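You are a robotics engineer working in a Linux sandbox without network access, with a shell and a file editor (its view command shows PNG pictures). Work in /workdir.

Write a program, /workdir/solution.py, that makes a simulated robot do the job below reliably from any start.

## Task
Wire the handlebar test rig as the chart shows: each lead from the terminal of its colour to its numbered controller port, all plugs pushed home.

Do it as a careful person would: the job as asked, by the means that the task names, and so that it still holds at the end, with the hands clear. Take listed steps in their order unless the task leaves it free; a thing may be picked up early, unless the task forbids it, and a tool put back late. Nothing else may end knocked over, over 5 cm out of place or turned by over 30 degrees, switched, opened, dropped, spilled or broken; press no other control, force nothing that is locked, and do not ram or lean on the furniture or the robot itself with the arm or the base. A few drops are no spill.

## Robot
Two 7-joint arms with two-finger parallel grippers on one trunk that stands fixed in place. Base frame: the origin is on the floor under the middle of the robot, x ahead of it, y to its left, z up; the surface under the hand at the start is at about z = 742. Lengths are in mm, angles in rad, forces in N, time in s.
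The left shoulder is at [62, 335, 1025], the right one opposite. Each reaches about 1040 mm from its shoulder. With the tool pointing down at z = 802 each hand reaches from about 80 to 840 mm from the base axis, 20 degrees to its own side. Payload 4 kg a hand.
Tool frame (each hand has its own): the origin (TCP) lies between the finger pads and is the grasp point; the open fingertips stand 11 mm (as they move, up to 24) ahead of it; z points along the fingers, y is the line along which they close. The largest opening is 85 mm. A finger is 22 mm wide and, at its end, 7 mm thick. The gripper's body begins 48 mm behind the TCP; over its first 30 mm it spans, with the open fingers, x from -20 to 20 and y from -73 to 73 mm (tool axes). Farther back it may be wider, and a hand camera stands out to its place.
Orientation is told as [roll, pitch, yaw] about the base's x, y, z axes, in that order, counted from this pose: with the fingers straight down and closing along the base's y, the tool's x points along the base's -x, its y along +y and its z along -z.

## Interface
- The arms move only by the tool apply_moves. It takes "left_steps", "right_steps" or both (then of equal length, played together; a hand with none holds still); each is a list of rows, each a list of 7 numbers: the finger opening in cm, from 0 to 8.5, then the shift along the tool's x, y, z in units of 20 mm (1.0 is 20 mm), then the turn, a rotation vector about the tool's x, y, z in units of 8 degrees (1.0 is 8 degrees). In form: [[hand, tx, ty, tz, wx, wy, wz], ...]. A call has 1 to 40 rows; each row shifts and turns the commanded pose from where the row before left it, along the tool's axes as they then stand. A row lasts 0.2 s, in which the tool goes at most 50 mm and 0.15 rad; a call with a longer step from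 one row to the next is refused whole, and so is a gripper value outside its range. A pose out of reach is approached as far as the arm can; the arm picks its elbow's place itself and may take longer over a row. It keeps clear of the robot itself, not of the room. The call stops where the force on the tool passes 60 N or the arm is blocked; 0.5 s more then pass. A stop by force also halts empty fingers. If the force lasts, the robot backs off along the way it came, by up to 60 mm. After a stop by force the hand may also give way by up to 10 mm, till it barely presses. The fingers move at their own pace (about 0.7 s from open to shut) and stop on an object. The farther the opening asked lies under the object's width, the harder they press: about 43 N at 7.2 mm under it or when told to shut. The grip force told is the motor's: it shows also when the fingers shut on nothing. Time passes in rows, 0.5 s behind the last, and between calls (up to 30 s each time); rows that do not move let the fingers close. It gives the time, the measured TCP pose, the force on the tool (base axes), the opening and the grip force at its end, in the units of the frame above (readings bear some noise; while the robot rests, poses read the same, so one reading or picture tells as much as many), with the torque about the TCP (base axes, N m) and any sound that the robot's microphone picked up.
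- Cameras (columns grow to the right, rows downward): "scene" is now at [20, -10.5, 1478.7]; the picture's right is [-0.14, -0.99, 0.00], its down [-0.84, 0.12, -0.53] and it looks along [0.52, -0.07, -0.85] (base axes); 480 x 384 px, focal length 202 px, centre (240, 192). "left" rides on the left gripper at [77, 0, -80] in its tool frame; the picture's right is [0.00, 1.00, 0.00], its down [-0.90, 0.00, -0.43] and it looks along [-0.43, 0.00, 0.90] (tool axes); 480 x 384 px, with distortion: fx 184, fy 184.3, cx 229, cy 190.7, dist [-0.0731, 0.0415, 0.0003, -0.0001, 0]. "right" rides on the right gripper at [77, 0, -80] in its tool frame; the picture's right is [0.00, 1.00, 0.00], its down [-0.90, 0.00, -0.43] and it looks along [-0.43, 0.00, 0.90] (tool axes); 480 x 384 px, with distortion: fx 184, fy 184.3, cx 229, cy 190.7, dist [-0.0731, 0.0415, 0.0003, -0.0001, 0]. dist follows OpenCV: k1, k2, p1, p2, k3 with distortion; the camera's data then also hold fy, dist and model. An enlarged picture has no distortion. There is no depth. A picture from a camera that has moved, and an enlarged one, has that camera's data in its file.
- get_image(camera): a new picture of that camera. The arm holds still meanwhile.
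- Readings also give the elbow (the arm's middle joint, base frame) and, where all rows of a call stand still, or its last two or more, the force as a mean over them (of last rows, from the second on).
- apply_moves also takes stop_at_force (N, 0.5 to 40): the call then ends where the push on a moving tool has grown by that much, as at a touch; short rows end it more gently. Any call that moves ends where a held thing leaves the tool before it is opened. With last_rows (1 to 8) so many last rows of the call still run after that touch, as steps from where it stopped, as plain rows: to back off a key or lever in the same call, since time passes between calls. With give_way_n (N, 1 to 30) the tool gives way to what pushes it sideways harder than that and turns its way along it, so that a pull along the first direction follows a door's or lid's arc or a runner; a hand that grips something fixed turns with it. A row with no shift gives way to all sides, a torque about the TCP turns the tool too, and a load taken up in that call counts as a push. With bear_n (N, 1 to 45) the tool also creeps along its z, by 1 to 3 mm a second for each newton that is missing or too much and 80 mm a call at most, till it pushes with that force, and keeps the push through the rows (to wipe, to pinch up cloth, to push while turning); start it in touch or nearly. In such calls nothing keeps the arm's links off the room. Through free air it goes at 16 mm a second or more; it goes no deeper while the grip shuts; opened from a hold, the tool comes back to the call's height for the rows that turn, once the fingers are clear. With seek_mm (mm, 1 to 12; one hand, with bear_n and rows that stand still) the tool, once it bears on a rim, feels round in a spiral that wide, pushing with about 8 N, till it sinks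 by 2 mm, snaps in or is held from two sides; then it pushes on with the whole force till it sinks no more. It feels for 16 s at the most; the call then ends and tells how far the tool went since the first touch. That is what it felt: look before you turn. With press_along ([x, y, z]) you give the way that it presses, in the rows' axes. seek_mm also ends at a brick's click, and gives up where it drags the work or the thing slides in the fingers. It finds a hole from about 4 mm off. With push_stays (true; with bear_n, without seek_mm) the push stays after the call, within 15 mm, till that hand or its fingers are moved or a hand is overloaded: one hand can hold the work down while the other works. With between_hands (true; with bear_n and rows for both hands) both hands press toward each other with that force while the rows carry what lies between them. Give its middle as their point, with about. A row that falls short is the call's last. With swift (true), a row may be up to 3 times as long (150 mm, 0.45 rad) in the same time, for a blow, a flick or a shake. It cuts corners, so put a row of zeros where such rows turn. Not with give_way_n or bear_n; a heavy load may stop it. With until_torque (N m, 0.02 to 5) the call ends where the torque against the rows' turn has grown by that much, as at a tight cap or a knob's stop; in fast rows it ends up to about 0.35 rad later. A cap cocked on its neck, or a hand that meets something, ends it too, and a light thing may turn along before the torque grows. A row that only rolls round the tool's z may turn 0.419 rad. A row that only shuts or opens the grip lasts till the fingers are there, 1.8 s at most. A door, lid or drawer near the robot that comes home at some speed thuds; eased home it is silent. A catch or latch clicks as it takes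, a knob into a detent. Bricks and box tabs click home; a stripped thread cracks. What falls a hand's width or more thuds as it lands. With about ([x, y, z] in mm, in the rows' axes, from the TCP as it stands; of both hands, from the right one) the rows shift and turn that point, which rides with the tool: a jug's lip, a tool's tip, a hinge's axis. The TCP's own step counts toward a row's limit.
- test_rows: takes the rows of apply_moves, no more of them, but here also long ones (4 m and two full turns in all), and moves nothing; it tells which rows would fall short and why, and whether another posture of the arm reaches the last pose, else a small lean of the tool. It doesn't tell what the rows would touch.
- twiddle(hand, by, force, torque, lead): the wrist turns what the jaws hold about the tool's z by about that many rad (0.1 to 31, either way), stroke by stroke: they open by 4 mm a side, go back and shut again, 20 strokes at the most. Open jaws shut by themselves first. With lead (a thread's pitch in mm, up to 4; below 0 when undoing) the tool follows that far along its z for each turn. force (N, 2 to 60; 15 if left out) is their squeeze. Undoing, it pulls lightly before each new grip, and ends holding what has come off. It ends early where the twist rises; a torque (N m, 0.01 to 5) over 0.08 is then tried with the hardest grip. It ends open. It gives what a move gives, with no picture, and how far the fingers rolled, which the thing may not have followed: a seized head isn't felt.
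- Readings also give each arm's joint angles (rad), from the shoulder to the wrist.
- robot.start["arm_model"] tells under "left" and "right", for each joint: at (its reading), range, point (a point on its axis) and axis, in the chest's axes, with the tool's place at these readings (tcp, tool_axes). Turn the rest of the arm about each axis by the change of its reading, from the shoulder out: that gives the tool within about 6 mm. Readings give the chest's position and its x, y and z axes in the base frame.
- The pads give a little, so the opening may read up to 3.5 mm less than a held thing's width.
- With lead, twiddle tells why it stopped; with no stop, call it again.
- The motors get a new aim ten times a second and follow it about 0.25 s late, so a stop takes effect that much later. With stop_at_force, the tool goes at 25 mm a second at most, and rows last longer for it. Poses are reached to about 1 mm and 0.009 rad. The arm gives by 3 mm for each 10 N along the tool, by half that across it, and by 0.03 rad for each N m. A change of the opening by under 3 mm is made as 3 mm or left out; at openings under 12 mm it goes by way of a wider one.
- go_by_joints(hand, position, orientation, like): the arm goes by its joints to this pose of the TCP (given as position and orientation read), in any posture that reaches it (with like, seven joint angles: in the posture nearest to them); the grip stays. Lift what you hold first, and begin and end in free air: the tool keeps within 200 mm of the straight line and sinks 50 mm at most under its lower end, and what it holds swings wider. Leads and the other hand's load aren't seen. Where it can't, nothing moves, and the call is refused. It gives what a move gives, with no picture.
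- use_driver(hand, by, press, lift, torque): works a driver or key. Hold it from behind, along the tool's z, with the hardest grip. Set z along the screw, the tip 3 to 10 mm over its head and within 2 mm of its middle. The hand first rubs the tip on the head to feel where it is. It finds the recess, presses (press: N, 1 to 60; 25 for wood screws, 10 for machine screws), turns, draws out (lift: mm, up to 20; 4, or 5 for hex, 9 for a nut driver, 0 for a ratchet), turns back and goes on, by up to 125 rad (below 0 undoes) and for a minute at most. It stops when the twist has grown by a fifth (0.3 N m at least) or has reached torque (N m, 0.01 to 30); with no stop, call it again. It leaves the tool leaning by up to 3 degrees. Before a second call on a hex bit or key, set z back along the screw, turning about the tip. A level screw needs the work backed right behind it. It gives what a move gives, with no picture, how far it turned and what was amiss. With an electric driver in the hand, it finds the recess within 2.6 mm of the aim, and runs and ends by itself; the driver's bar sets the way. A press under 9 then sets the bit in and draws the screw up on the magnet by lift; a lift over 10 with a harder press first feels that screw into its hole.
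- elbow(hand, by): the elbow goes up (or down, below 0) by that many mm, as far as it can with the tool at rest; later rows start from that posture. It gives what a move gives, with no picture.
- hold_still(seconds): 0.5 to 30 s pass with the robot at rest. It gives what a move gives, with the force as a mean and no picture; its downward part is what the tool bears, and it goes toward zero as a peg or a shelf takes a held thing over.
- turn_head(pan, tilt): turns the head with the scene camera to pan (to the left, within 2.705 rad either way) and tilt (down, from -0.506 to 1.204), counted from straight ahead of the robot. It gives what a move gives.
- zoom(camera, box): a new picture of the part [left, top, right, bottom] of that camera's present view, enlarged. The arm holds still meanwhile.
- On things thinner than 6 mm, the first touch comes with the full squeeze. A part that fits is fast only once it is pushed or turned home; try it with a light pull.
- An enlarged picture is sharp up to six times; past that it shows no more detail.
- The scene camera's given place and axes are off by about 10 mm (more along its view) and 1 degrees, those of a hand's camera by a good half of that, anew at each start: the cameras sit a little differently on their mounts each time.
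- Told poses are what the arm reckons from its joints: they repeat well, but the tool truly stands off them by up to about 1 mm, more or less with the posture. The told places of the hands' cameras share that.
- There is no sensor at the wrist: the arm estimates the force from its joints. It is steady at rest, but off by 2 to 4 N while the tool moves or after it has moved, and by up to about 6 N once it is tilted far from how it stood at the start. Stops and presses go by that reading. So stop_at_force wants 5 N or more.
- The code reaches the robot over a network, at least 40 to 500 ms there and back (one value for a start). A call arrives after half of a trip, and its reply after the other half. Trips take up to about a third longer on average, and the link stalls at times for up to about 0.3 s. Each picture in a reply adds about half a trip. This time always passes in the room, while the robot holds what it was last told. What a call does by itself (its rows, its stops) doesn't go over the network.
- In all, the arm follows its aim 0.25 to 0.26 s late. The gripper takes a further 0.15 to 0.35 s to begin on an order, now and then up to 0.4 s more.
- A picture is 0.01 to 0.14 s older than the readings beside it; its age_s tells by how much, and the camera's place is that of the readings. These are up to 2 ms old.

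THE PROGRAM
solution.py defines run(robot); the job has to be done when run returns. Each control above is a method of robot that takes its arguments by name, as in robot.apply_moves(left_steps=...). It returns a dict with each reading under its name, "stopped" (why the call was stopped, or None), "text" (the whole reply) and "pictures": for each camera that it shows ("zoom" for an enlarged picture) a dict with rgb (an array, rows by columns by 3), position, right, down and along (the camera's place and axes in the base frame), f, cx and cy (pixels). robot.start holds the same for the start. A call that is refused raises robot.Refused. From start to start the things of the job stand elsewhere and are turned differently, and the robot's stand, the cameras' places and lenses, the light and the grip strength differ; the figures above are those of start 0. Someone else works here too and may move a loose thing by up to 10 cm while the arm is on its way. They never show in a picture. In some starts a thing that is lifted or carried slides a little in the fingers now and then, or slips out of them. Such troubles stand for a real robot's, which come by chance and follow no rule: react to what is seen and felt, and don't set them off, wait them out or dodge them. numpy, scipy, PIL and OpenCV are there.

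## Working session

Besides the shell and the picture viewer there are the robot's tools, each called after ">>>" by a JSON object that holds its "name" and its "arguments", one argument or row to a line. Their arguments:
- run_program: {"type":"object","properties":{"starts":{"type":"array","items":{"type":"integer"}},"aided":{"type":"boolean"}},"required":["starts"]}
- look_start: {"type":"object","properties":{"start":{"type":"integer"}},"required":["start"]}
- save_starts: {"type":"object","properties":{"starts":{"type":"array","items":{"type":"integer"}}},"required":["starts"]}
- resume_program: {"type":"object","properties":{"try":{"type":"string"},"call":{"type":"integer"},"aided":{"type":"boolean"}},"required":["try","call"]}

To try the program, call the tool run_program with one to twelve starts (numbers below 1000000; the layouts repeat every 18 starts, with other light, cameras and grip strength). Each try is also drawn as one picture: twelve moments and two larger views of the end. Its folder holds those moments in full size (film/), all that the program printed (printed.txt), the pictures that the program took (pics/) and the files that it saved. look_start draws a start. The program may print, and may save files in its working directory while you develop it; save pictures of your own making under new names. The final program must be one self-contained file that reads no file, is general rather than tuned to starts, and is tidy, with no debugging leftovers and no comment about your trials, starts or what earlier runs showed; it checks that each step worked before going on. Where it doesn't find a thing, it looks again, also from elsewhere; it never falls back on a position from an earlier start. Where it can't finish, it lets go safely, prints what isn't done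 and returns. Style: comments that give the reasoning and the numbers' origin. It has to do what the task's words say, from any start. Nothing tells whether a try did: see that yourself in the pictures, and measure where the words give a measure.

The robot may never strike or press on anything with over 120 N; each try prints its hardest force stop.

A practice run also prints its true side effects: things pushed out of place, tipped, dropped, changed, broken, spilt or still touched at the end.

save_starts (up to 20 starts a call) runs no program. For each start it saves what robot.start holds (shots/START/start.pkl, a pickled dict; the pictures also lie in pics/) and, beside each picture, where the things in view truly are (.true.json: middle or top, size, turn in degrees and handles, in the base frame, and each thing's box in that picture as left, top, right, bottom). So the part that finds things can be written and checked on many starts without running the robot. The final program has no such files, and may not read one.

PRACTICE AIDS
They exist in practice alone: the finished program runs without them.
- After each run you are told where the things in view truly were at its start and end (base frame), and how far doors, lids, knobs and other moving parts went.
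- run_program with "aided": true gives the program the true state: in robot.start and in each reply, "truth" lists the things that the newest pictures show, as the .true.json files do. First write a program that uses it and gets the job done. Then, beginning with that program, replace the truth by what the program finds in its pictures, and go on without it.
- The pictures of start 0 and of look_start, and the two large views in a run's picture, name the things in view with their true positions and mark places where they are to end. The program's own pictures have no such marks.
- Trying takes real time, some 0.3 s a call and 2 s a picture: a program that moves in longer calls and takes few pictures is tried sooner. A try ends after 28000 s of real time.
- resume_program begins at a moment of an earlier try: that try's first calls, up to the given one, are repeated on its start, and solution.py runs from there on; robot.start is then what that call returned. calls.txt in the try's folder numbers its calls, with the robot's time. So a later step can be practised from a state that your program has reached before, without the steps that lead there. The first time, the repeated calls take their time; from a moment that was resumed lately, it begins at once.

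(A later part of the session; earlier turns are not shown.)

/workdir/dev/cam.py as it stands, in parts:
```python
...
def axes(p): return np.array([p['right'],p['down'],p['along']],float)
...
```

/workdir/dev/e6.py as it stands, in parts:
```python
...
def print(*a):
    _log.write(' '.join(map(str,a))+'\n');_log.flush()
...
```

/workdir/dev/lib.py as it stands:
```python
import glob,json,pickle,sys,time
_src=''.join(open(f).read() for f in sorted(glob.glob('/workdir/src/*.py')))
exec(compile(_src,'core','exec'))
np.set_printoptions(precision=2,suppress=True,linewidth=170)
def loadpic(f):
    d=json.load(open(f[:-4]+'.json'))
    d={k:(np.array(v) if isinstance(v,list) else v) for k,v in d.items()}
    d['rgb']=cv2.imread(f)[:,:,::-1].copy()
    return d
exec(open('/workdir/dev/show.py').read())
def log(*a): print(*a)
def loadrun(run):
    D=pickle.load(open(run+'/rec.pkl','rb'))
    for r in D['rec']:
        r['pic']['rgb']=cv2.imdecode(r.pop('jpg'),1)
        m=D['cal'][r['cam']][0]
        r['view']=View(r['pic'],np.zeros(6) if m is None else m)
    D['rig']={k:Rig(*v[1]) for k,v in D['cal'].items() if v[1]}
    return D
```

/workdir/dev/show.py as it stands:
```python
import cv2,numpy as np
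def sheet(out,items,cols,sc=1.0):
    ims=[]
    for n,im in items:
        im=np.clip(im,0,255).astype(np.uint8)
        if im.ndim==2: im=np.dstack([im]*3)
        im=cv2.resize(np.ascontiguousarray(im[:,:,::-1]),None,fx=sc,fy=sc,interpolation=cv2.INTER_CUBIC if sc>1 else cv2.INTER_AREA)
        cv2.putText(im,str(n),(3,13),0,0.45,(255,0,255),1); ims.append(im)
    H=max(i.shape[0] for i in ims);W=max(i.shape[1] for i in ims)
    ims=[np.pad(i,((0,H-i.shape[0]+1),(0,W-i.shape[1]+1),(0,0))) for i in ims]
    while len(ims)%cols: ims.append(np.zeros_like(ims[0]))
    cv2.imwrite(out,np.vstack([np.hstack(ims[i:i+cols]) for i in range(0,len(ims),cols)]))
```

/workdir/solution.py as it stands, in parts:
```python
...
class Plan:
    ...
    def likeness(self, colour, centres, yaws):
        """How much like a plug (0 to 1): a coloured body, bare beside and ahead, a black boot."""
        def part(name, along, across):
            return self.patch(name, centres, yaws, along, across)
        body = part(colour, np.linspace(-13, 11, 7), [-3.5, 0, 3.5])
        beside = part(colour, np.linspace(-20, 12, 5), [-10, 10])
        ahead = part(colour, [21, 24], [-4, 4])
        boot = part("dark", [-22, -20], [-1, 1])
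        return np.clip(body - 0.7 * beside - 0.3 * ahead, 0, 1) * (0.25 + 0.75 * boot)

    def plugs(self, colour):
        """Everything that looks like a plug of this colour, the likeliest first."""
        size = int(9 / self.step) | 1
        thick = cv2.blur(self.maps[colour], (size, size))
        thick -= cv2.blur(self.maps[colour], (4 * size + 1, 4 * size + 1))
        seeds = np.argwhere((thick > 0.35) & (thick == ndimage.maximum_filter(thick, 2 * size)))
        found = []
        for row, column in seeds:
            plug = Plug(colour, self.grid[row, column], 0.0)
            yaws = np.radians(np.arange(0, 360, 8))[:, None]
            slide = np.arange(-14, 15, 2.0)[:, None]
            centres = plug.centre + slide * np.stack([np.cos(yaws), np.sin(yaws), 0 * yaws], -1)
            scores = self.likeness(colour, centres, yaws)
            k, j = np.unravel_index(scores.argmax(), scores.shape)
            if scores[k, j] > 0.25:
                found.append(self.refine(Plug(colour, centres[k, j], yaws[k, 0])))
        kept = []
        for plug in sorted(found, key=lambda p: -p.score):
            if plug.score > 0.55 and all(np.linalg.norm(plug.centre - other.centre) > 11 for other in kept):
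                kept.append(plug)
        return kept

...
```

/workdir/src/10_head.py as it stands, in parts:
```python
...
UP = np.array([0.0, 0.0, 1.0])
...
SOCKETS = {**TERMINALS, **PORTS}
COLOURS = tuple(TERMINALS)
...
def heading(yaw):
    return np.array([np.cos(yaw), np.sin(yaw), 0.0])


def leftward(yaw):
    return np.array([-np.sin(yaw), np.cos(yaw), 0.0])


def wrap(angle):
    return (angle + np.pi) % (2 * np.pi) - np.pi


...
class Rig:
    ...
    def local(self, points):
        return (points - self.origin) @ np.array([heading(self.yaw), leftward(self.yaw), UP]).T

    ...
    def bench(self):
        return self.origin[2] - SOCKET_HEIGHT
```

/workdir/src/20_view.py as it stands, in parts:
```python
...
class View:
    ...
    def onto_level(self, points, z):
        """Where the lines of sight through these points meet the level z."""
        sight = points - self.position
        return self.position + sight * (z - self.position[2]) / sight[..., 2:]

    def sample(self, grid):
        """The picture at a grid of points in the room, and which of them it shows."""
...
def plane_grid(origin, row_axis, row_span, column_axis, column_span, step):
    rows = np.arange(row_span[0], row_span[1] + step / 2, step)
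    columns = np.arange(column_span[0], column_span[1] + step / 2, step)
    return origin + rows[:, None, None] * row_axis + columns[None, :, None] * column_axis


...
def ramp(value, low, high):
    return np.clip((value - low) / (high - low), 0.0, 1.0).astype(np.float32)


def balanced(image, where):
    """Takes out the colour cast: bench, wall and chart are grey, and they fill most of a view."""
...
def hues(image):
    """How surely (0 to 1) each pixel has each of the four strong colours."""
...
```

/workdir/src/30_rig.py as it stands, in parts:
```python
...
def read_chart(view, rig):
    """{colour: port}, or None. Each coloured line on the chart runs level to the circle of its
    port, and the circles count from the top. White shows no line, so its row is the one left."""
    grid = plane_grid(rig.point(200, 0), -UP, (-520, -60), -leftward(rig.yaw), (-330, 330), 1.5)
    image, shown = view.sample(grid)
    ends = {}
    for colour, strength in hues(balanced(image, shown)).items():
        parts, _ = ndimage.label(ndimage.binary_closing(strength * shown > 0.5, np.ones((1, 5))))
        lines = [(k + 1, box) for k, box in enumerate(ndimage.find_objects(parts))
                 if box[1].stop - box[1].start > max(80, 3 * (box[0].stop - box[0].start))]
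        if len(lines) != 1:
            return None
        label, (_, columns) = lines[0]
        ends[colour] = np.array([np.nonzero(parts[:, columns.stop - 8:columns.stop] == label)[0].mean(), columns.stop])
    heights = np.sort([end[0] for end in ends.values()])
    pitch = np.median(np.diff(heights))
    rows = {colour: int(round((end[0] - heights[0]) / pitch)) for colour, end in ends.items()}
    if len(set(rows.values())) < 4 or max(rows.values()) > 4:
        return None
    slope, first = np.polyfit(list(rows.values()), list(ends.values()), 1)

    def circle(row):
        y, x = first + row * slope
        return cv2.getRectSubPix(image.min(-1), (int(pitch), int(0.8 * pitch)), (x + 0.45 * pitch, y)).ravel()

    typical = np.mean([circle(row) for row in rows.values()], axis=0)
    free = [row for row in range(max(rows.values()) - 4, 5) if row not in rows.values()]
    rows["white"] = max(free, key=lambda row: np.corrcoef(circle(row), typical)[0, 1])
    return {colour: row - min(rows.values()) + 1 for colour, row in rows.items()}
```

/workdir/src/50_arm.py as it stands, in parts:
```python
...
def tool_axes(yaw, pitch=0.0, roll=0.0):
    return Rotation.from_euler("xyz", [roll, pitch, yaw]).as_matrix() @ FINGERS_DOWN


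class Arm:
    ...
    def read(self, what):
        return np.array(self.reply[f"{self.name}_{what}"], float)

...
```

View /workdir/v/a.png

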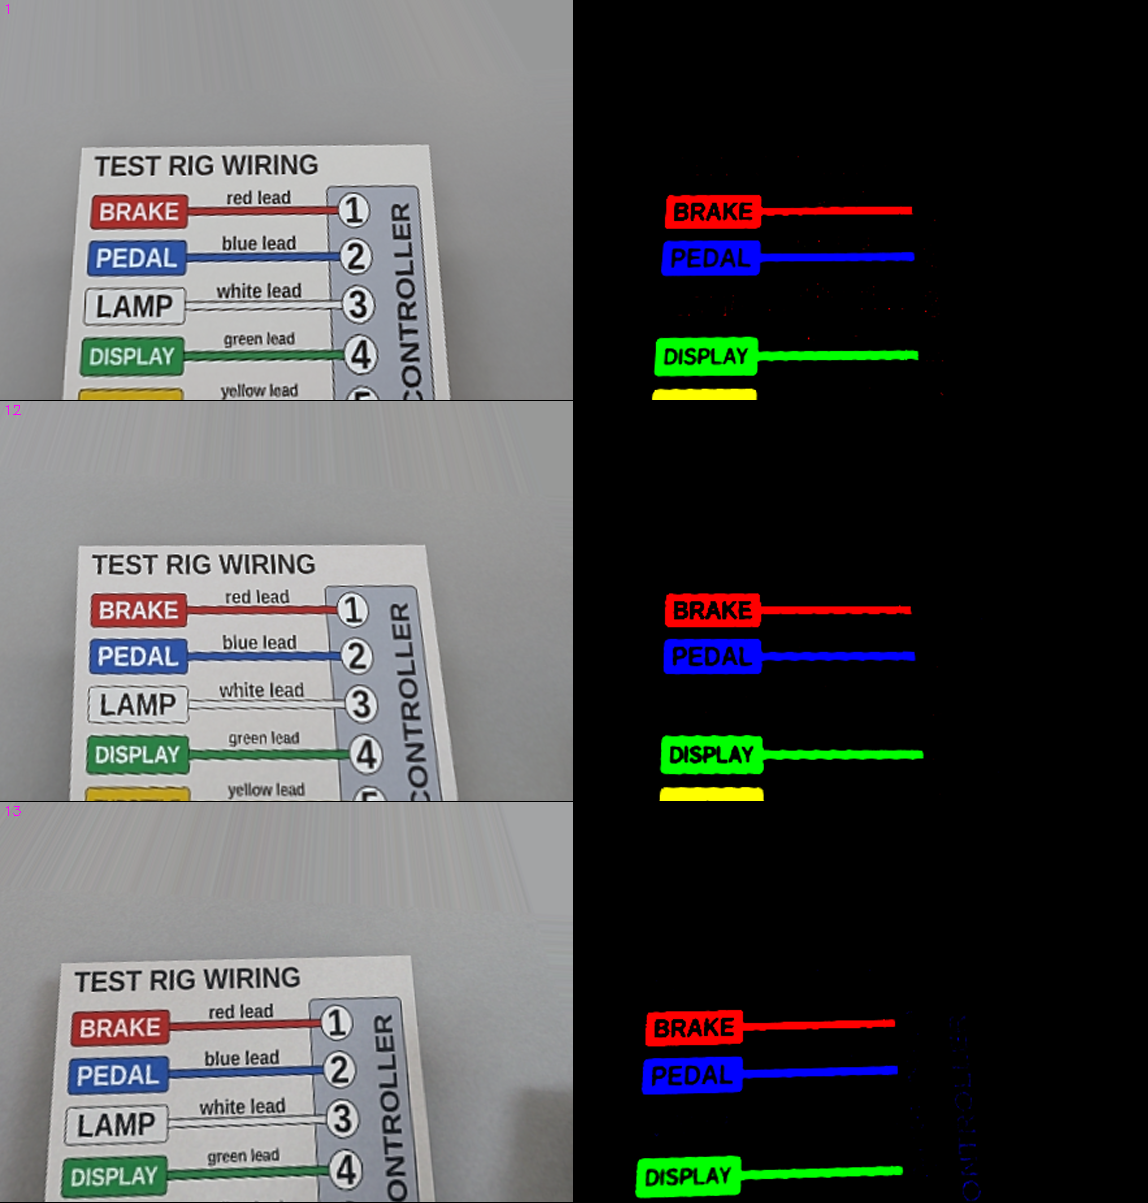

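```bash
cd /workdir && mkdir -p dev/old && cp -r src dev/old/src_v1 && python3 - <<'EOF'
import re
p='src/30_rig.py'; s=open(p).read()
s=s.replace("plane_grid(rig.point(200, 0), -UP, (-520, -60), -leftward(rig.yaw), (-330, 330), 1.5)","plane_grid(rig.point(170, 0), -UP, (-450, 0), -leftward(rig.yaw), (-330, 330), 1.5)")
open(p,'w').write(s)
EOF
cat > src/40_leads.py <<'EOF'


# ---------------------------------------------------------------- finding plugs and cords

PLUG_RADIUS = 6.0
PIN_TIP, BODY_FRONT, BODY_REAR, BOOT_END = 24.0, 14.0, -14.5, -24.0
CORD_LENGTH = 420.0


@dataclass
class Plug:
    colour: str
    centre: np.ndarray
    yaw: float
    score: float = 1.0

    def point(self, along, left=0.0, up=0.0):
        return self.centre + along * heading(self.yaw) + left * leftward(self.yaw) + up * UP

    def patch(self, along, across):
        return plane_grid(self.centre, heading(self.yaw), along, leftward(self.yaw), across, 1.0)


class Plan:
    """Pictures from one camera, redrawn as seen from straight above, for things at one level."""

    def __init__(self, views, origin, yaw, ahead, across, step):
        self.view, self.step = views[0], step
        self.grid = plane_grid(origin, heading(yaw), ahead, leftward(yaw), across, step)
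        images, masks = zip(*(view.sample(self.grid) for view in views))
        weights = np.array([ndimage.distance_transform_edt(mask) + 1e-3 for mask in masks], np.float32)[..., None]
        self.shown = np.any(masks, axis=0)
        self.image = image = balanced((weights * images).sum(0) / weights.sum(0), self.shown)
        top = image.max(-1)
        coarse = cv2.resize(top, None, fx=step / 2, fy=step / 2, interpolation=cv2.INTER_AREA)
        ground = cv2.medianBlur(np.clip(coarse, 0, 255).astype(np.uint8), 25).astype(np.float32)
        ground = cv2.resize(cv2.GaussianBlur(ground, (0, 0), 2), top.shape[::-1]) + 5
        self.maps = hues(image)
        coloured = np.max(list(self.maps.values()), axis=0)
        self.maps["white"] = ramp(image.min(-1) / ground, 1.03, 1.18) * (1 - coloured)
        self.maps["dark"] = ramp(top / ground, 0.75, 0.5) * (1 - coloured)
        for name in self.maps:
            self.maps[name] *= self.shown
        self.others = {colour: np.max([self.maps[other] for other in COLOURS if other != colour], axis=0)
                       for colour in COLOURS}

    def values(self, layer, points):
        index = [(points - self.grid[0, 0]) @ (axis - self.grid[0, 0]) / self.step ** 2
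                 for axis in (self.grid[1, 0], self.grid[0, 1])]
        return ndimage.map_coordinates(layer, index, order=1)

    def mean(self, layer, centres, yaws, along, across):
        """Mean of a layer over a set of points in the frame of each of many trial plugs."""
        a, b = (v.ravel() for v in np.meshgrid(along, across))
        cos, sin = np.cos(yaws)[..., None], np.sin(yaws)[..., None]
        offsets = np.stack([a * cos - b * sin, a * sin + b * cos, 0 * a * cos], -1)
        return self.values(layer, centres[..., None, :] + offsets).mean(-1)

    def likeness(self, colour, centres, yaws):
        """How much like a plug (0 to 1): a coloured body, bare beside and ahead, a black boot.
        What another cord hides counts in part."""
        def part(name, along, across, credit=0.0):
            seen = self.mean(self.maps[name], centres, yaws, along, across)
            return seen / (1 - credit * self.mean(self.others[colour], centres, yaws, along, across))
        body = part(colour, np.linspace(-11, 11, 7), [-3.5, 0, 3.5], 0.8)
        beside = part(colour, np.linspace(-20, 12, 5), [-10, 10])
        ahead = part(colour, [20, 24, 28], [-3, 0, 3])
        boot = part("dark", [-22, -20, -18], [-1.5, 0, 1.5], 0.8)
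        tail = np.max([part(colour, [-28, -32], [left]) for left in (-3, 0, 3)], axis=0)
        return np.clip(body - 0.7 * beside - 0.4 * ahead, 0, 1) * (0.3 + 0.55 * boot + 0.15 * tail)

    def plugs(self, colour):
        """Everything that looks like a plug of this colour, the likeliest first."""
        size = int(9 / self.step) | 1
        thick = cv2.blur(self.maps[colour], (size, size))
        thick -= cv2.blur(self.maps[colour], (4 * size + 1, 4 * size + 1))
        seeds = np.argwhere((thick > 0.3) & (thick == ndimage.maximum_filter(thick, size)))
        yaws = np.radians(np.arange(0, 360, 8))[:, None]
        slide = np.arange(-14, 15, 2.0)[:, None] * np.stack([np.cos(yaws), np.sin(yaws), 0 * yaws], -1)
        found = []
        for row, column in seeds:
            centres = self.grid[row, column] + slide
            scores = self.likeness(colour, centres, yaws)
            k, j = np.unravel_index(scores.argmax(), scores.shape)
            if scores[k, j] > 0.25:
                found.append(self.refine(Plug(colour, centres[k, j], yaws[k, 0])))
        kept = []
        for plug in sorted(found, key=lambda p: -p.score):
            if plug.score > 0.35 and all(np.linalg.norm(plug.centre - other.centre) > 11 for other in kept):
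                kept.append(plug)
        return kept

    def refine(self, plug):
        """Shifts and turns the plug till its outline fits: inside it the body's colour and the
        boot's black count for it, bare bench against it, and a cord on top not at all."""
        body = 2 * self.maps[plug.colour] + self.others[plug.colour] - 1
        boot = 2 * self.maps["dark"] + self.others[plug.colour] - 1
        for size in (2.0, 1.0, 1.0, 0.5, 0.25):
            along, left, turn = size * np.array(list(itertools.product((0, -1, 1), repeat=3))).T
            centres, yaws = plug.point(along[:, None], left[:, None]), plug.yaw + turn / 25
            fit = 4 * self.mean(body, centres, yaws, np.linspace(BODY_REAR, BODY_FRONT, 20), np.linspace(-6.5, 6.5, 14)) \
                + self.mean(boot, centres, yaws, np.linspace(BOOT_END, BODY_REAR, 8), np.linspace(-3.8, 3.8, 8))
            plug = Plug(plug.colour, centres[fit.argmax()], wrap(yaws[fit.argmax()]))
        plug.score = float(self.likeness(plug.colour, plug.centre, np.array(plug.yaw)))
        return plug

    def room(self, taken):
        """A layer that gives the distance (mm) to the nearest thing in `taken`. A cord may hang as
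        high as the sockets, so it is counted all along its line of sight up to that height."""
        taken = ndimage.binary_opening(taken > 0.5, np.ones((2, 2))).astype(np.float32)
        smeared = [self.values(taken, self.view.onto_level(self.grid + up * UP, self.grid[0, 0, 2])) for up in self.heights]
        return (ndimage.distance_transform_edt(np.max(smeared, axis=0) < 0.5) * self.step).astype(np.float32)

    def trace(self, colour, point, yaw):
        """Follows a cord from a point on it, also under other cords. Gives a point every 5 mm."""
        trail, sure = [point], 1
        turns = np.radians(np.arange(-40, 41, 4))
        while len(trail) < min(sure + 8, CORD_LENGTH / 5 + 4):
            own, hidden = (self.mean(layer, trail[-1], yaw + turns, [3, 5, 7, 10], [-1, 0, 1])
                           for layer in (self.maps[colour], self.others[colour]))
            best = (own + 0.3 * hidden - 0.3 * np.abs(turns)).argmax()
            yaw += turns[best]
            trail.append(trail[-1] + 5 * heading(yaw))
            if own[best] > 0.4:
                sure = len(trail)
        return np.array(trail[:sure])
EOF
python3 - <<'EOF'
p='/workdir/src/40_leads.py'; s=open(p).read()
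s=s.replace("def room(self, taken):","def room(self, taken, height):").replace("""A cord may hang as
        high as the sockets, so it is counted all along its line of sight up to that height.""","""A cord may hang
        in the air, so it is counted all along its line of sight up to that height.""").replace("for up in self.heights]","\n                   for up in np.arange(0, height + 1, 6)]")
open(p,'w').write(s)
EOF
cat > dev/t8.py <<'EOF'
exec(open('dev/lib.py').read())
for run in sys.argv[1:]:
  D=loadrun(run); rig=D['rig']['scene']; R=D['rec']
  ov=[r for r in R if 'overview' in r['who']]
  def cmp(ps,truth,rig):
    out=[]
    for p in ps:
        T=[t for t in truth if t['name']==p.colour+' lead plug']
        t=min(T,key=lambda t:np.linalg.norm(t['centre']-p.centre),default=None)
        if t is None or np.linalg.norm(t['centre']-p.centre)>15: out.append('%s:FALSE%s %.2f'%(p.colour[0],rig.local(p.centre)[:2].astype(int),p.score)); continue
        e=t['centre']-p.centre
        out.append('%s:%.1f,%.1f,%d %.2f'%(p.colour[0],e@heading(p.yaw),e@leftward(p.yaw),np.degrees(wrap(np.radians(t['yaw']+90)-p.yaw)),p.score))
    return ' | '.join(out)
  for a,b in list(zip(ov[::2],ov[1::2]))[:11]:
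    t0=time.time()
    plan=Plan([a['view'],b['view']],rig.point(0,0,-36),rig.yaw,(-400,0),(-500,520),1.0)
    ps=[p for c in COLOURS for p in plan.plugs(c) if rig.local(p.centre)[0]<-12]
    print(a['n'],'%.1fs'%(time.time()-t0),cmp(ps,a['truth']+b['truth'],rig))
  for r in R:
    if r['who'][:2]==['look_at','pick']:
        v=r['view']; c=v.onto_level(v.position+v.axes[2]+v.axes[0]*(240-v.centre[0])/v.focal[0]+v.axes[1]*(192-v.centre[1])/v.focal[0],748)
        plan=Plan([v],c,0.,(-90,90),(-90,90),0.5)
        print(r['n'],cmp([p for c in COLOURS for p in plan.plugs(c)],r['truth'],rig))
EOF
python3 dev/t8.py runs/010_start2
```

```text
34 2.0s w:-2.8,0.3,1 1.00 | w:-2.3,0.5,1 1.00 | w:FALSE[-100  -28] 0.40 | w:FALSE[-385  413] 0.39 | w:FALSE[-132   36] 0.37 | r:-1.1,-0.6,0 0.89 | r:-0.7,-0.2,0 0.87 | r:FALSE[-104 -200] 0.40 | g:-1.4,0.2,-1 0.88 | g:-1.2,0.1,-1 0.88 | g:FALSE[-106  249] 0.38 | b:-0.4,0.2,0 0.89 | b:-0.2,0.6,0 0.87 | b:FALSE[-201  105] 0.38 | y:-0.7,0.1,1 0.89 | y:-0.6,-0.1,0 0.88
55 1.7s w:-2.8,0.3,1 1.00 | w:-2.3,0.5,1 1.00 | w:FALSE[-100  -28] 0.41 | w:FALSE[-385  414] 0.39 | w:FALSE[-132   36] 0.37 | r:-0.7,-0.2,0 0.88 | r:-1.0,-0.5,0 0.88 | r:FALSE[-104 -200] 0.41 | r:FALSE[-115 -267] 0.35 | g:-1.4,0.2,-1 0.91 | g:-1.2,0.2,-1 0.89 | g:FALSE[-106  249] 0.39 | b:0.3,0.1,1 0.89 | b:FALSE[-175  140] 0.37 | y:-0.6,-0.1,0 0.87 | y:-0.8,0.0,1 0.87
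76 1.8s w:-2.5,0.5,2 1.00 | w:-2.2,0.3,1 1.00 | w:FALSE[-385  414] 0.41 | w:FALSE[-100  -28] 0.40 | w:FALSE[-132   36] 0.39 | r:-1.1,-0.6,0 0.89 | r:-0.7,-0.2,0 0.88 | r:FALSE[-104 -200] 0.39 | r:FALSE[-114 -262] 0.37 | g:-1.4,0.2,-1 0.89 | g:-1.3,0.1,-1 0.89 | g:FALSE[-106  245] 0.37 | g:FALSE[-106  321] 0.36 | b:FALSE[-386  452] 0.37 | y:-0.8,0.2,1 0.91 | y:-0.6,-0.1,0 0.89
98 1.6s w:-2.8,0.5,2 1.00 | w:FALSE[-385  414] 0.41 | w:-2.6,0.2,2 0.37 | w:FALSE[-132   36] 0.37 | r:-0.7,-0.2,0 0.88 | r:FALSE[-115 -267] 0.35 | g:-1.3,0.1,-1 0.89 | g:-1.4,0.2,-1 0.87 | g:FALSE[-106  245] 0.37 | y:-0.9,-0.2,1 0.91
120 1.6s w:-2.8,0.5,2 1.00 | w:-2.6,0.5,3 0.90 | w:FALSE[-384  414] 0.42 | w:FALSE[-132   36] 0.39 | r:-0.7,-0.2,0 0.87 | r:-1.5,-0.9,0 0.79 | r:FALSE[-115 -267] 0.37 | g:-1.3,0.1,-1 0.89 | g:-1.4,0.2,-1 0.88 | g:FALSE[-106  249] 0.38 | b:FALSE[ -70 -188] 0.38 | b:FALSE[-71   0] 0.37
142 1.4s w:-2.6,0.3,1 1.00 | w:-2.8,0.5,4 0.87 | w:FALSE[-385  414] 0.42 | r:-0.7,-0.3,0 0.87 | r:-1.8,-0.7,0 0.82 | r:FALSE[-115 -267] 0.37 | g:-1.0,0.8,1 0.87
165 1.5s w:-2.8,0.5,2 1.00 | w:-2.3,0.6,0 0.84 | w:FALSE[-385  414] 0.42 | w:FALSE[-132   36] 0.38 | r:-0.7,-0.2,0 0.88 | r:-1.7,-0.9,0 0.81 | r:FALSE[-114 -262] 0.38
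179 1.2s w:-2.0,-0.1,1 1.00 | w:-2.3,0.5,1 0.86 | w:FALSE[-380  413] 0.43 | r:1.0,2.3,-2 0.93 | r:-0.7,0.1,0 0.86 | r:FALSE[ -96 -243] 0.38 | r:FALSE[-131  -79] 0.37
204 1.3s w:-2.0,-0.1,0 1.00 | w:-2.3,0.6,0 0.71 | w:FALSE[-385  414] 0.41 | r:1.9,1.6,-13 0.99 | r:-2.2,-1.7,-4 0.74 | r:FALSE[-149  383] 0.41
229 1.3s w:-2.3,0.6,0 0.81 | w:FALSE[-382  414] 0.42 | w:2.3,-0.6,179 0.36 | w:FALSE[-385  345] 0.35 | r:-0.7,0.2,179 0.84 | r:-2.8,1.3,-173 0.42
231 1.2s w:-2.3,0.6,0 0.81 | w:FALSE[-385  414] 0.40 | w:2.4,-0.7,179 0.35 | r:-0.7,0.2,179 0.85 | r:-2.8,1.3,-173 0.42 | r:FALSE[-122   87] 0.36
37 b:-0.4,-0.3,0 1.00 | b:0.0,3.6,1 0.47 | b:FALSE[-201  102] 0.43
58 b:-1.1,1.1,0 1.00 | b:FALSE[-174  140] 0.44
79 r:0.3,-5.6,-10 0.61 | b:FALSE[   0 -166] 0.48 | b:FALSE[ -39 -167] 0.46 | y:-0.5,0.6,0 1.00 | y:0.2,1.0,-5 0.70 | y:FALSE[-101 -140] 0.47
101 w:0.2,-1.0,-2 0.93 | y:-0.6,-1.2,-1 1.00 | y:FALSE[-124  -75] 0.41
123 g:-0.8,-0.8,0 1.00 | g:FALSE[-107  249] 0.49 | g:-1.0,3.3,-3 0.45
145 g:-1.4,0.9,0 1.00 | g:FALSE[-90 288] 0.41
168 r:-0.5,-0.9,0 1.00 | r:-0.6,-0.7,1 1.00 | r:FALSE[-104 -201] 0.60 | r:FALSE[-115 -266] 0.41 | b:FALSE[ -39 -153] 0.39 | y:FALSE[ -40 -258] 0.37
182 r:-3.7,-0.8,9 1.00 | b:FALSE[-208  -68] 0.37 | y:FALSE[-173  -62] 0.46 | y:FALSE[-132  -58] 0.37
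207 r:-1.7,-0.7,0 0.95 | r:FALSE[-157  379] 0.40
```

```bash
cd /workdir && python3 - <<'EOF'
p='/workdir/src/40_leads.py'; s=open(p).read()
a=s.index("        def part(name, along, across, credit"); b=s.index("    def plugs(self")
s=s[:a]+'''        def part(name, along, across, credit=0.0):
            seen = self.mean(self.maps[name], centres, yaws, along, across)
            return seen + credit * self.mean(self.others[colour], centres, yaws, along, across) if credit else seen
        body = np.minimum(*(part(colour, np.linspace(-11, 11, 7), [side * 2.5, side * 4], 0.6) for side in (-1, 1)))
        beside = part(colour, np.linspace(-20, 12, 5), [-10, 10])
        ahead = part(colour, [20, 24, 28], [-3, 0, 3])
        boot = part("dark", [-22, -20, -18], [-1.5, 0, 1.5], 0.55)
        tail = np.max([part(colour, [-28, -32], [left]) for left in (-3, 0, 3)], axis=0)
        return np.clip(body - 0.7 * beside - 0.4 * ahead, 0, 1) * (0.3 + 0.55 * boot + 0.15 * tail)

'''+s[b:]
s=s.replace("if plug.score > 0.35 and all(np.linalg.norm(plug.centre - other.centre) > 11 for other in kept):","""if plug.score > 0.35 and all(np.linalg.norm(plug.point(along) - other.point(along)) > 11
                                         for other in kept for along in (0, -20)):""")
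open(p,'w').write(s)
EOF
python3 dev/t8.py runs/010_start2 | sed 's/[wrgby]:[-0-9.,]* \(1.00\|0.[789].\)\( | \)\?/./g'
cat > dev/t9.py <<'EOF'
exec(open('dev/lib.py').read())
D=loadrun('runs/010_start2'); rig=D['rig']['scene']; R=D['rec']
ov=[r for r in R if 'overview' in r['who']]
items=[]
for a,b in zip(ov[::2],ov[1::2]):
    if a['n'] in (98,229):
        plan=Plan([a['view'],b['view']],rig.point(0,0,-36),rig.yaw,(-160,10),(-300,140),1.0); h=plan.maps
        m=255*np.dstack([np.max([h['red'],h['yellow'],h['white']],0),np.max([h['green'],h['yellow'],h['white']],0),np.maximum(h['blue'],h['white'])])+h['dark'][...,None]*[120,0,120]
        items+=[(a['n'],plan.image[::-1,::-1]),('',m[::-1,::-1])]
sheet('v/a.png',items,2,2)
EOF
python3 dev/t9.py
```

```text
34 1.7s ..........
55 1.5s .........
76 1.5s ..w:FALSE[-385  414] 0.38 | ......
98 1.4s .w:-2.6,0.2,2 0.64 | w:FALSE[-385  414] 0.39 | .r:-1.7,0.2,2 0.57 | ...
120 1.3s ..w:FALSE[-385  413] 0.39 | ....
142 1.2s ..w:FALSE[-385  414] 0.38 | ...g:FALSE[-64  -8] 0.46
165 1.2s ..w:FALSE[-385  414] 0.38 | ..
179 1.0s ..w:FALSE[-381  414] 0.39 | ..
204 1.1s ..w:FALSE[-385  414] 0.36 | ..
229 1.1s .w:FALSE[-385  414] 0.37 | w:-2.6,0.4,3 0.35 | .r:-2.8,1.3,-173 0.62 | b:FALSE[-33  31] 0.38
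231 1.1s .w:-2.2,0.5,2 0.35 | .r:-2.8,1.3,-173 0.62 | b:FALSE[-33  31] 0.38
37 .
58 .
79 b:FALSE[   0 -166] 0.43 | .y:-0.3,3.0,0 0.47
101 ..
123 .
145 .
168 ..
182 .
207 .
```

View /workdir/v/a.png

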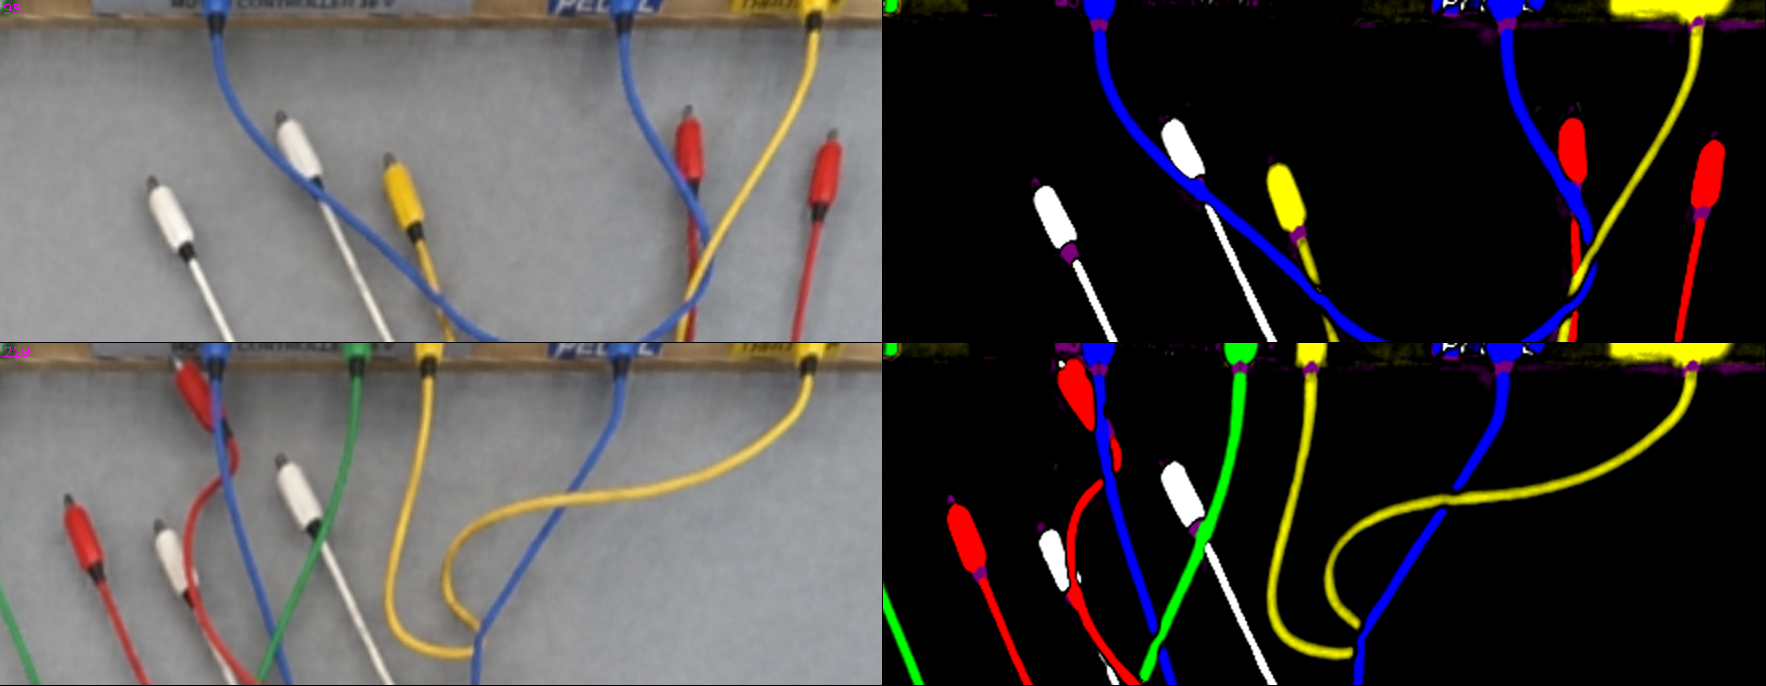

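```bash
cd /workdir && cat >> src/40_leads.py <<'EOF'

    def gap(self, colour, rig, socket):
        """By how much the plug in this socket stands short of home, or None if there is none."""
        gaps, lefts = (v.ravel() for v in np.meshgrid(np.arange(-3, 12, 0.5), np.arange(-3, 3.1, 1.0)))
        centres, yaw = rig.point(-(BODY_FRONT + gaps[:, None]), SOCKETS[socket] + lefts[:, None]), np.array(rig.yaw)
        boot = self.mean(self.maps["dark"], centres, yaw, np.linspace(BOOT_END + 2, BODY_REAR, 8), [-2, 0, 2])
        body = self.mean(self.maps[colour], centres, yaw, np.linspace(BODY_REAR + 3, BODY_REAR + 10, 8), [-3, 0, 3])
        cord = self.mean(self.maps[colour], centres, yaw, np.linspace(BOOT_END - 5, BOOT_END, 6), [0])
        best = (boot + body + cord).argmax()
        log("  seat", socket, gaps[best], lefts[best], boot[best], body[best], cord[best])
        return gaps[best] if body[best] > 0.5 and boot[best] + cord[best] > 0.6 else None


# ---------------------------------------------------------------- the plug in the hand

@dataclass
class Hold:
    """How a plug sits between the fingers, in the tool's axes: its middle, and how far its nose dips."""
    centre: np.ndarray
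    dip: float = 0.0

    @property
    def forward(self):
        return np.array([-np.cos(self.dip), 0.0, np.sin(self.dip)])

    def point(self, along, up=0.0):
        return self.centre + along * self.forward - up * np.array([np.sin(self.dip), 0.0, np.cos(self.dip)])


def summit(signal, near):
    """The middle of the peak at this index, to a fraction of a sample."""
    index = np.arange(max(near - 5, 0), min(near + 6, len(signal)))
    weight = np.maximum(signal[index] - 0.5 * signal[index].max(), 0) + 1e-9
    return weight @ index / weight.sum()


def measure_hold(view, pose, lying, colour):
    """How the plug sits in the fingers, or None if no clean plug is seen there. `lying` is the
    hold that a plug would have that lay flat on the bench."""
    position, axes = pose
    camera = (view.position - position) @ axes
    sight = (lying.centre - camera) * [1, 0, 1]
    distance = np.linalg.norm(sight)
    sight /= distance
    onward = np.array([-sight[2], 0.0, sight[0]])
    step, first = 0.1, -30.0
    strip, _ = view.sample(position + plane_grid(lying.centre, onward, (first, 34), np.eye(3)[1], (-8, 8), step) @ axes.T)
    line = np.log(strip[:, 72:89] + 12).mean(1)

    rise = ndimage.gaussian_filter1d(line.max(1), 1.5, order=1)
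    strength, start, end = max((min(-rise[i], rise[j]), i, j) for i in range(5, 280) for j in range(i + 50, i + 120))
    if strength < 0.05:
        return None
    start, end = summit(-rise, start), summit(rise, end)
    row = int(start + 0.45 * (end - start))
    sideways = ndimage.gaussian_filter1d(strip[row - 6:row + 7].max(-1).mean(0), 1.2, order=1)
    width = summit(sideways, 100 + sideways[100:131].argmax()) - summit(-sideways, 30 + sideways[30:61].argmin())

    def place(point):
        return ((point - camera) @ onward * distance / ((point - camera) @ sight) - first) / step

    def misses(x, front):
        hold = Hold(np.array([x[0], 0.0, x[1]]), x[2])
        along = BOOT_END + 10 * (row - place(hold.point(BOOT_END))) / (place(hold.point(BOOT_END + 10)) - place(hold.point(BOOT_END)))
        boot = (7.15 + 0.27 * (along + 18.1)) * distance / ((hold.point(along) - camera) @ sight) / step
        lowest = max(hold.point(along, -radius)[2] for along, radius in ((BODY_REAR, 6), (BODY_FRONT, 6), (PIN_TIP, 1.5)))
        return [place(hold.point(-23.8, 2.0)) - start, place(hold.point(-14.6, 4.0)) - end,
                0.0 if front is None else (place(hold.point(13.6, 5.5)) - front) / 1.5, (boot - width) / 0.6,
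                (lowest - lying.centre[2] - PLUG_RADIUS) / 1.2, (x[0] - lying.centre[0]) / 6, x[2] / 0.3]

    def fit(front):
        x = least_squares(misses, [*lying.centre[[0, 2]], 0.01], args=(front,), x_scale=[1, 1, 0.05], loss="soft_l1").x
        return Hold(np.array([x[0], 0.0, x[1]]), x[2]), np.abs(misses(x, front)[:3]).max()

    change = np.linalg.norm(ndimage.gaussian_filter1d(line, 1.5, axis=0, order=1), axis=1)
    change -= ndimage.median_filter(change, 21)
    likely = np.exp(-0.5 * ((np.arange(len(change)) - place(fit(None)[0].point(13.6, 5.5))) * step / 2.0) ** 2)
    front = summit(change, (np.minimum(change, 0.04) * likely).argmax())
    hold, miss = fit(front)
    body = hues(strip[int(end) + 15:int(front) - 15, 40:121])
    foreign = np.max([body[other] for other in body if other != colour], axis=0).mean()
    own = body[colour].mean() if colour in body else 1.0
    log("  hold", hold.centre - lying.centre, np.degrees(hold.dip), "miss", miss, "edge", strength, change[int(front)], "foreign", foreign, "own", own)
    measure_hold.last = strip, (start, end, front, row, width)
    return hold if miss < 6 and foreign < 0.08 and own > 0.6 else None
EOF
cat > dev/t6.py <<'EOF'
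exec(open('dev/lib.py').read())
items=[]
for run in sys.argv[1:]:
    D=loadrun(run)
    for r in D['rec']:
      if 'look_in_hand' in r['who']:
        s=r['state']; h=r['cam']; p=np.array(s[h+'_position']); ro,pi,ya=s[h+'_orientation']; A=tool_axes(ya,pi,ro)
        t=min([t for t in r['truth'] if 'plug' in t['name']],key=lambda t:np.linalg.norm(np.array(t['centre'])-p))
        c=(np.array(t['centre'])-p)@A; pit=np.radians(90-t['tilt'])-pi
        lying=Hold(np.array([-2,0,26. if r['n'] in (187,190,198) else 19]))
        print(r['n'],t['name'][:3],h[0],end=' ')
        H=measure_hold(r['view'],(p,A),lying,t['name'].split()[0])
        if H: print('      tip err',(H.point(24)-Hold(c,pit).point(24)).round(1),'dip err %.1f'%np.degrees(H.dip-pit))
EOF
python3 dev/t6.py runs/010_start2 | paste - - | cut -c1-200
```

```text
42 blu r   hold [-0.7   0.    0.57] -0.9179830007605291 miss 0.2041259624952545 edge 0.18164498 0.16334483 foreign 0.0 own 0.99986714	      tip err [-0.4  0.3  0.4] dip err -0.5
45 blu r   hold [-0.22  0.    0.7 ] -0.5911104844003009 miss 0.1285489264949149 edge 0.13502875 0.049461287 foreign 0.0 own 1.0	      tip err [0.4 0.2 0.3] dip err -0.3
49 blu r   hold [-0.3   0.   -0.02] -0.6509468100629773 miss 0.04807110287745786 edge 0.13554262 0.29633474 foreign 0.0 own 1.0	      tip err [ 0.3  0.4 -0. ] dip err 0.2
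63 blu l   hold [-0.78  0.    1.24] -1.0396530186163584 miss 0.1850097012710279 edge 0.14833467 0.19528078 foreign 0.0 own 0.99999034	      tip err [-1.1 -0.4  0.7] dip err -1.2
66 blu l   hold [-0.93  0.    0.45] -0.3892701669856583 miss 0.10789430319029236 edge 0.14829682 0.09907171 foreign 0.0 own 0.99999905	      tip err [-1.3  0.1  0.9] dip err -0.5
70 blu l   hold [-0.89  0.    0.36] -0.8369787606739337 miss 0.1699278951036831 edge 0.13878144 0.2973763 foreign 0.0 own 0.9999623	      tip err [-0.8  0.4  0.4] dip err -0.4
84 yel r   hold [0.72 0.   1.11] -0.3261971665416016 miss 0.14154979051360783 edge 0.19858292 0.13616168 foreign 1.4160484e-05 own 0.9999568	      tip err [-0.6  0.8  0.6] dip err -0.2
87 yel r   hold [0.86 0.   0.68] -0.48578539868036336 miss 0.5370907632182309 edge 0.20817403 0.1299206 foreign 5.005677e-05 own 0.9999898	      tip err [-0.1  0.3  0.2] dip err -0.4
92 yel r   hold [1.03 0.   0.72] -0.37668793138009504 miss 0.6490615527833086 edge 0.20265183 0.22979917 foreign 0.0027907428 own 1.0	      tip err [ 0.2  0.3 -0. ] dip err -0.2
106 yel r   hold [0.3  0.   1.59] -0.16243603831846928 miss 0.3696359830519782 edge 0.23183417 0.11941986 foreign 0.0 own 0.99992573	      tip err [-0.1  0.3  0.6] dip err -0.0
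109 yel r   hold [0.73 0.   1.29] -0.03289490186527445 miss 0.5928205565779763 edge 0.20123462 0.14120005 foreign 0.0 own 0.9998023	      tip err [ 0.2 -0.4  0.1] dip err 0.3
114 yel r   hold [0.13 0.   1.05] -0.4805638801072808 miss 0.5071502773798215 edge 0.18718718 0.29402503 foreign 9.810942e-07 own 0.99986875	      tip err [ 0.   0.4 -0.1] dip err -0.4
128 gre l   hold [-0.66  0.    0.92] -0.3460881670162217 miss 0.22503942665420595 edge 0.14651525 0.09075284 foreign 0.0 own 0.99998826	      tip err [-1.1 -0.1  0.6] dip err -0.5
131 gre l   hold [-0.55  0.    0.48] -0.04877429075907203 miss 0.8293327100168426 edge 0.14935553 0.09613262 foreign 0.0 own 1.0	      tip err [-1.  -0.3  0.3] dip err -0.1
136 gre l   hold [-0.85  0.    0.43] -0.26328059481316174 miss 0.7943937143786286 edge 0.1577281 0.34870923 foreign 0.0 own 0.99993855	      tip err [-0.8  0.5  0.1] dip err -0.5
150 gre l   hold [-0.25  0.    0.92] -0.33808200845526093 miss 0.20590929620402676 edge 0.14979003 0.21451211 foreign 0.0 own 0.99994755	      tip err [-0.7  0.1  0.7] dip err -0.3
153 gre l   hold [-0.04  0.    0.68] -0.28352469766548444 miss 0.15020865865631094 edge 0.15696725 0.049863793 foreign 0.0 own 1.0	      tip err [-0.4 -0.3 -0. ] dip err -0.5
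159 gre l   hold [-0.65  0.    0.01] -1.984803162526124 miss 0.3173668209801832 edge 0.13391505 0.2347852 foreign 0.0 own 1.0	      tip err [-1.1  0.5  0.4] dip err -0.5
173 red r   hold [-0.28  0.    0.55] 2.1335258759323894 miss 0.15369993166501672 edge 0.18817754 0.16106278 foreign 0.0 own 0.9999773	      tip err [-0.5  0.3  1.5] dip err 0.0
187 red l   hold [ 2.15  0.   -6.46] 22.886040739988797 miss 1.3033276328931152 edge 0.1692145 0.06069808 foreign 0.0 own 0.99248976	      tip err [ 0.4 -0.3 -0.5] dip err -0.5
190 red l   hold [ 1.76  0.   -6.87] 21.66474434528514 miss 1.3021926028222595 edge 0.1785064 0.22875229 foreign 0.0 own 1.0	      tip err [-0.5  0.  -1.8] dip err -1.6
198 red l   hold [ 1.77  0.   -6.38] 22.64611487345632 miss 0.3106734230413508 edge 0.18023862 0.030610304 foreign 0.0 own 1.0	      tip err [ 0.1  0.6 -0.3] dip err -0.8
212 red l   hold [ 0.62  0.   -4.32] 19.90898692474648 miss 0.22511952253711343 edge 0.18739086 0.08864426 foreign 0.0 own 0.98718643	      tip err [ 0.  -0.3 -0.3] dip err -0.1
215 red l   hold [-0.54  0.   -4.7 ] 19.467314583174485 miss 0.20342621341131917 edge 0.19037743 0.09324986 foreign 0.0 own 0.9939444	      tip err [-0.4  0.3 -0.5] dip err 0.5
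223 red l   hold [-0.24  0.   -4.26] 19.638155371602554 miss 0.3941975555151771 edge 0.1818963 0.08153671 foreign 0.0 own 0.9807618	      tip err [-0.2  0.5 -0.1] dip err 0.0
```

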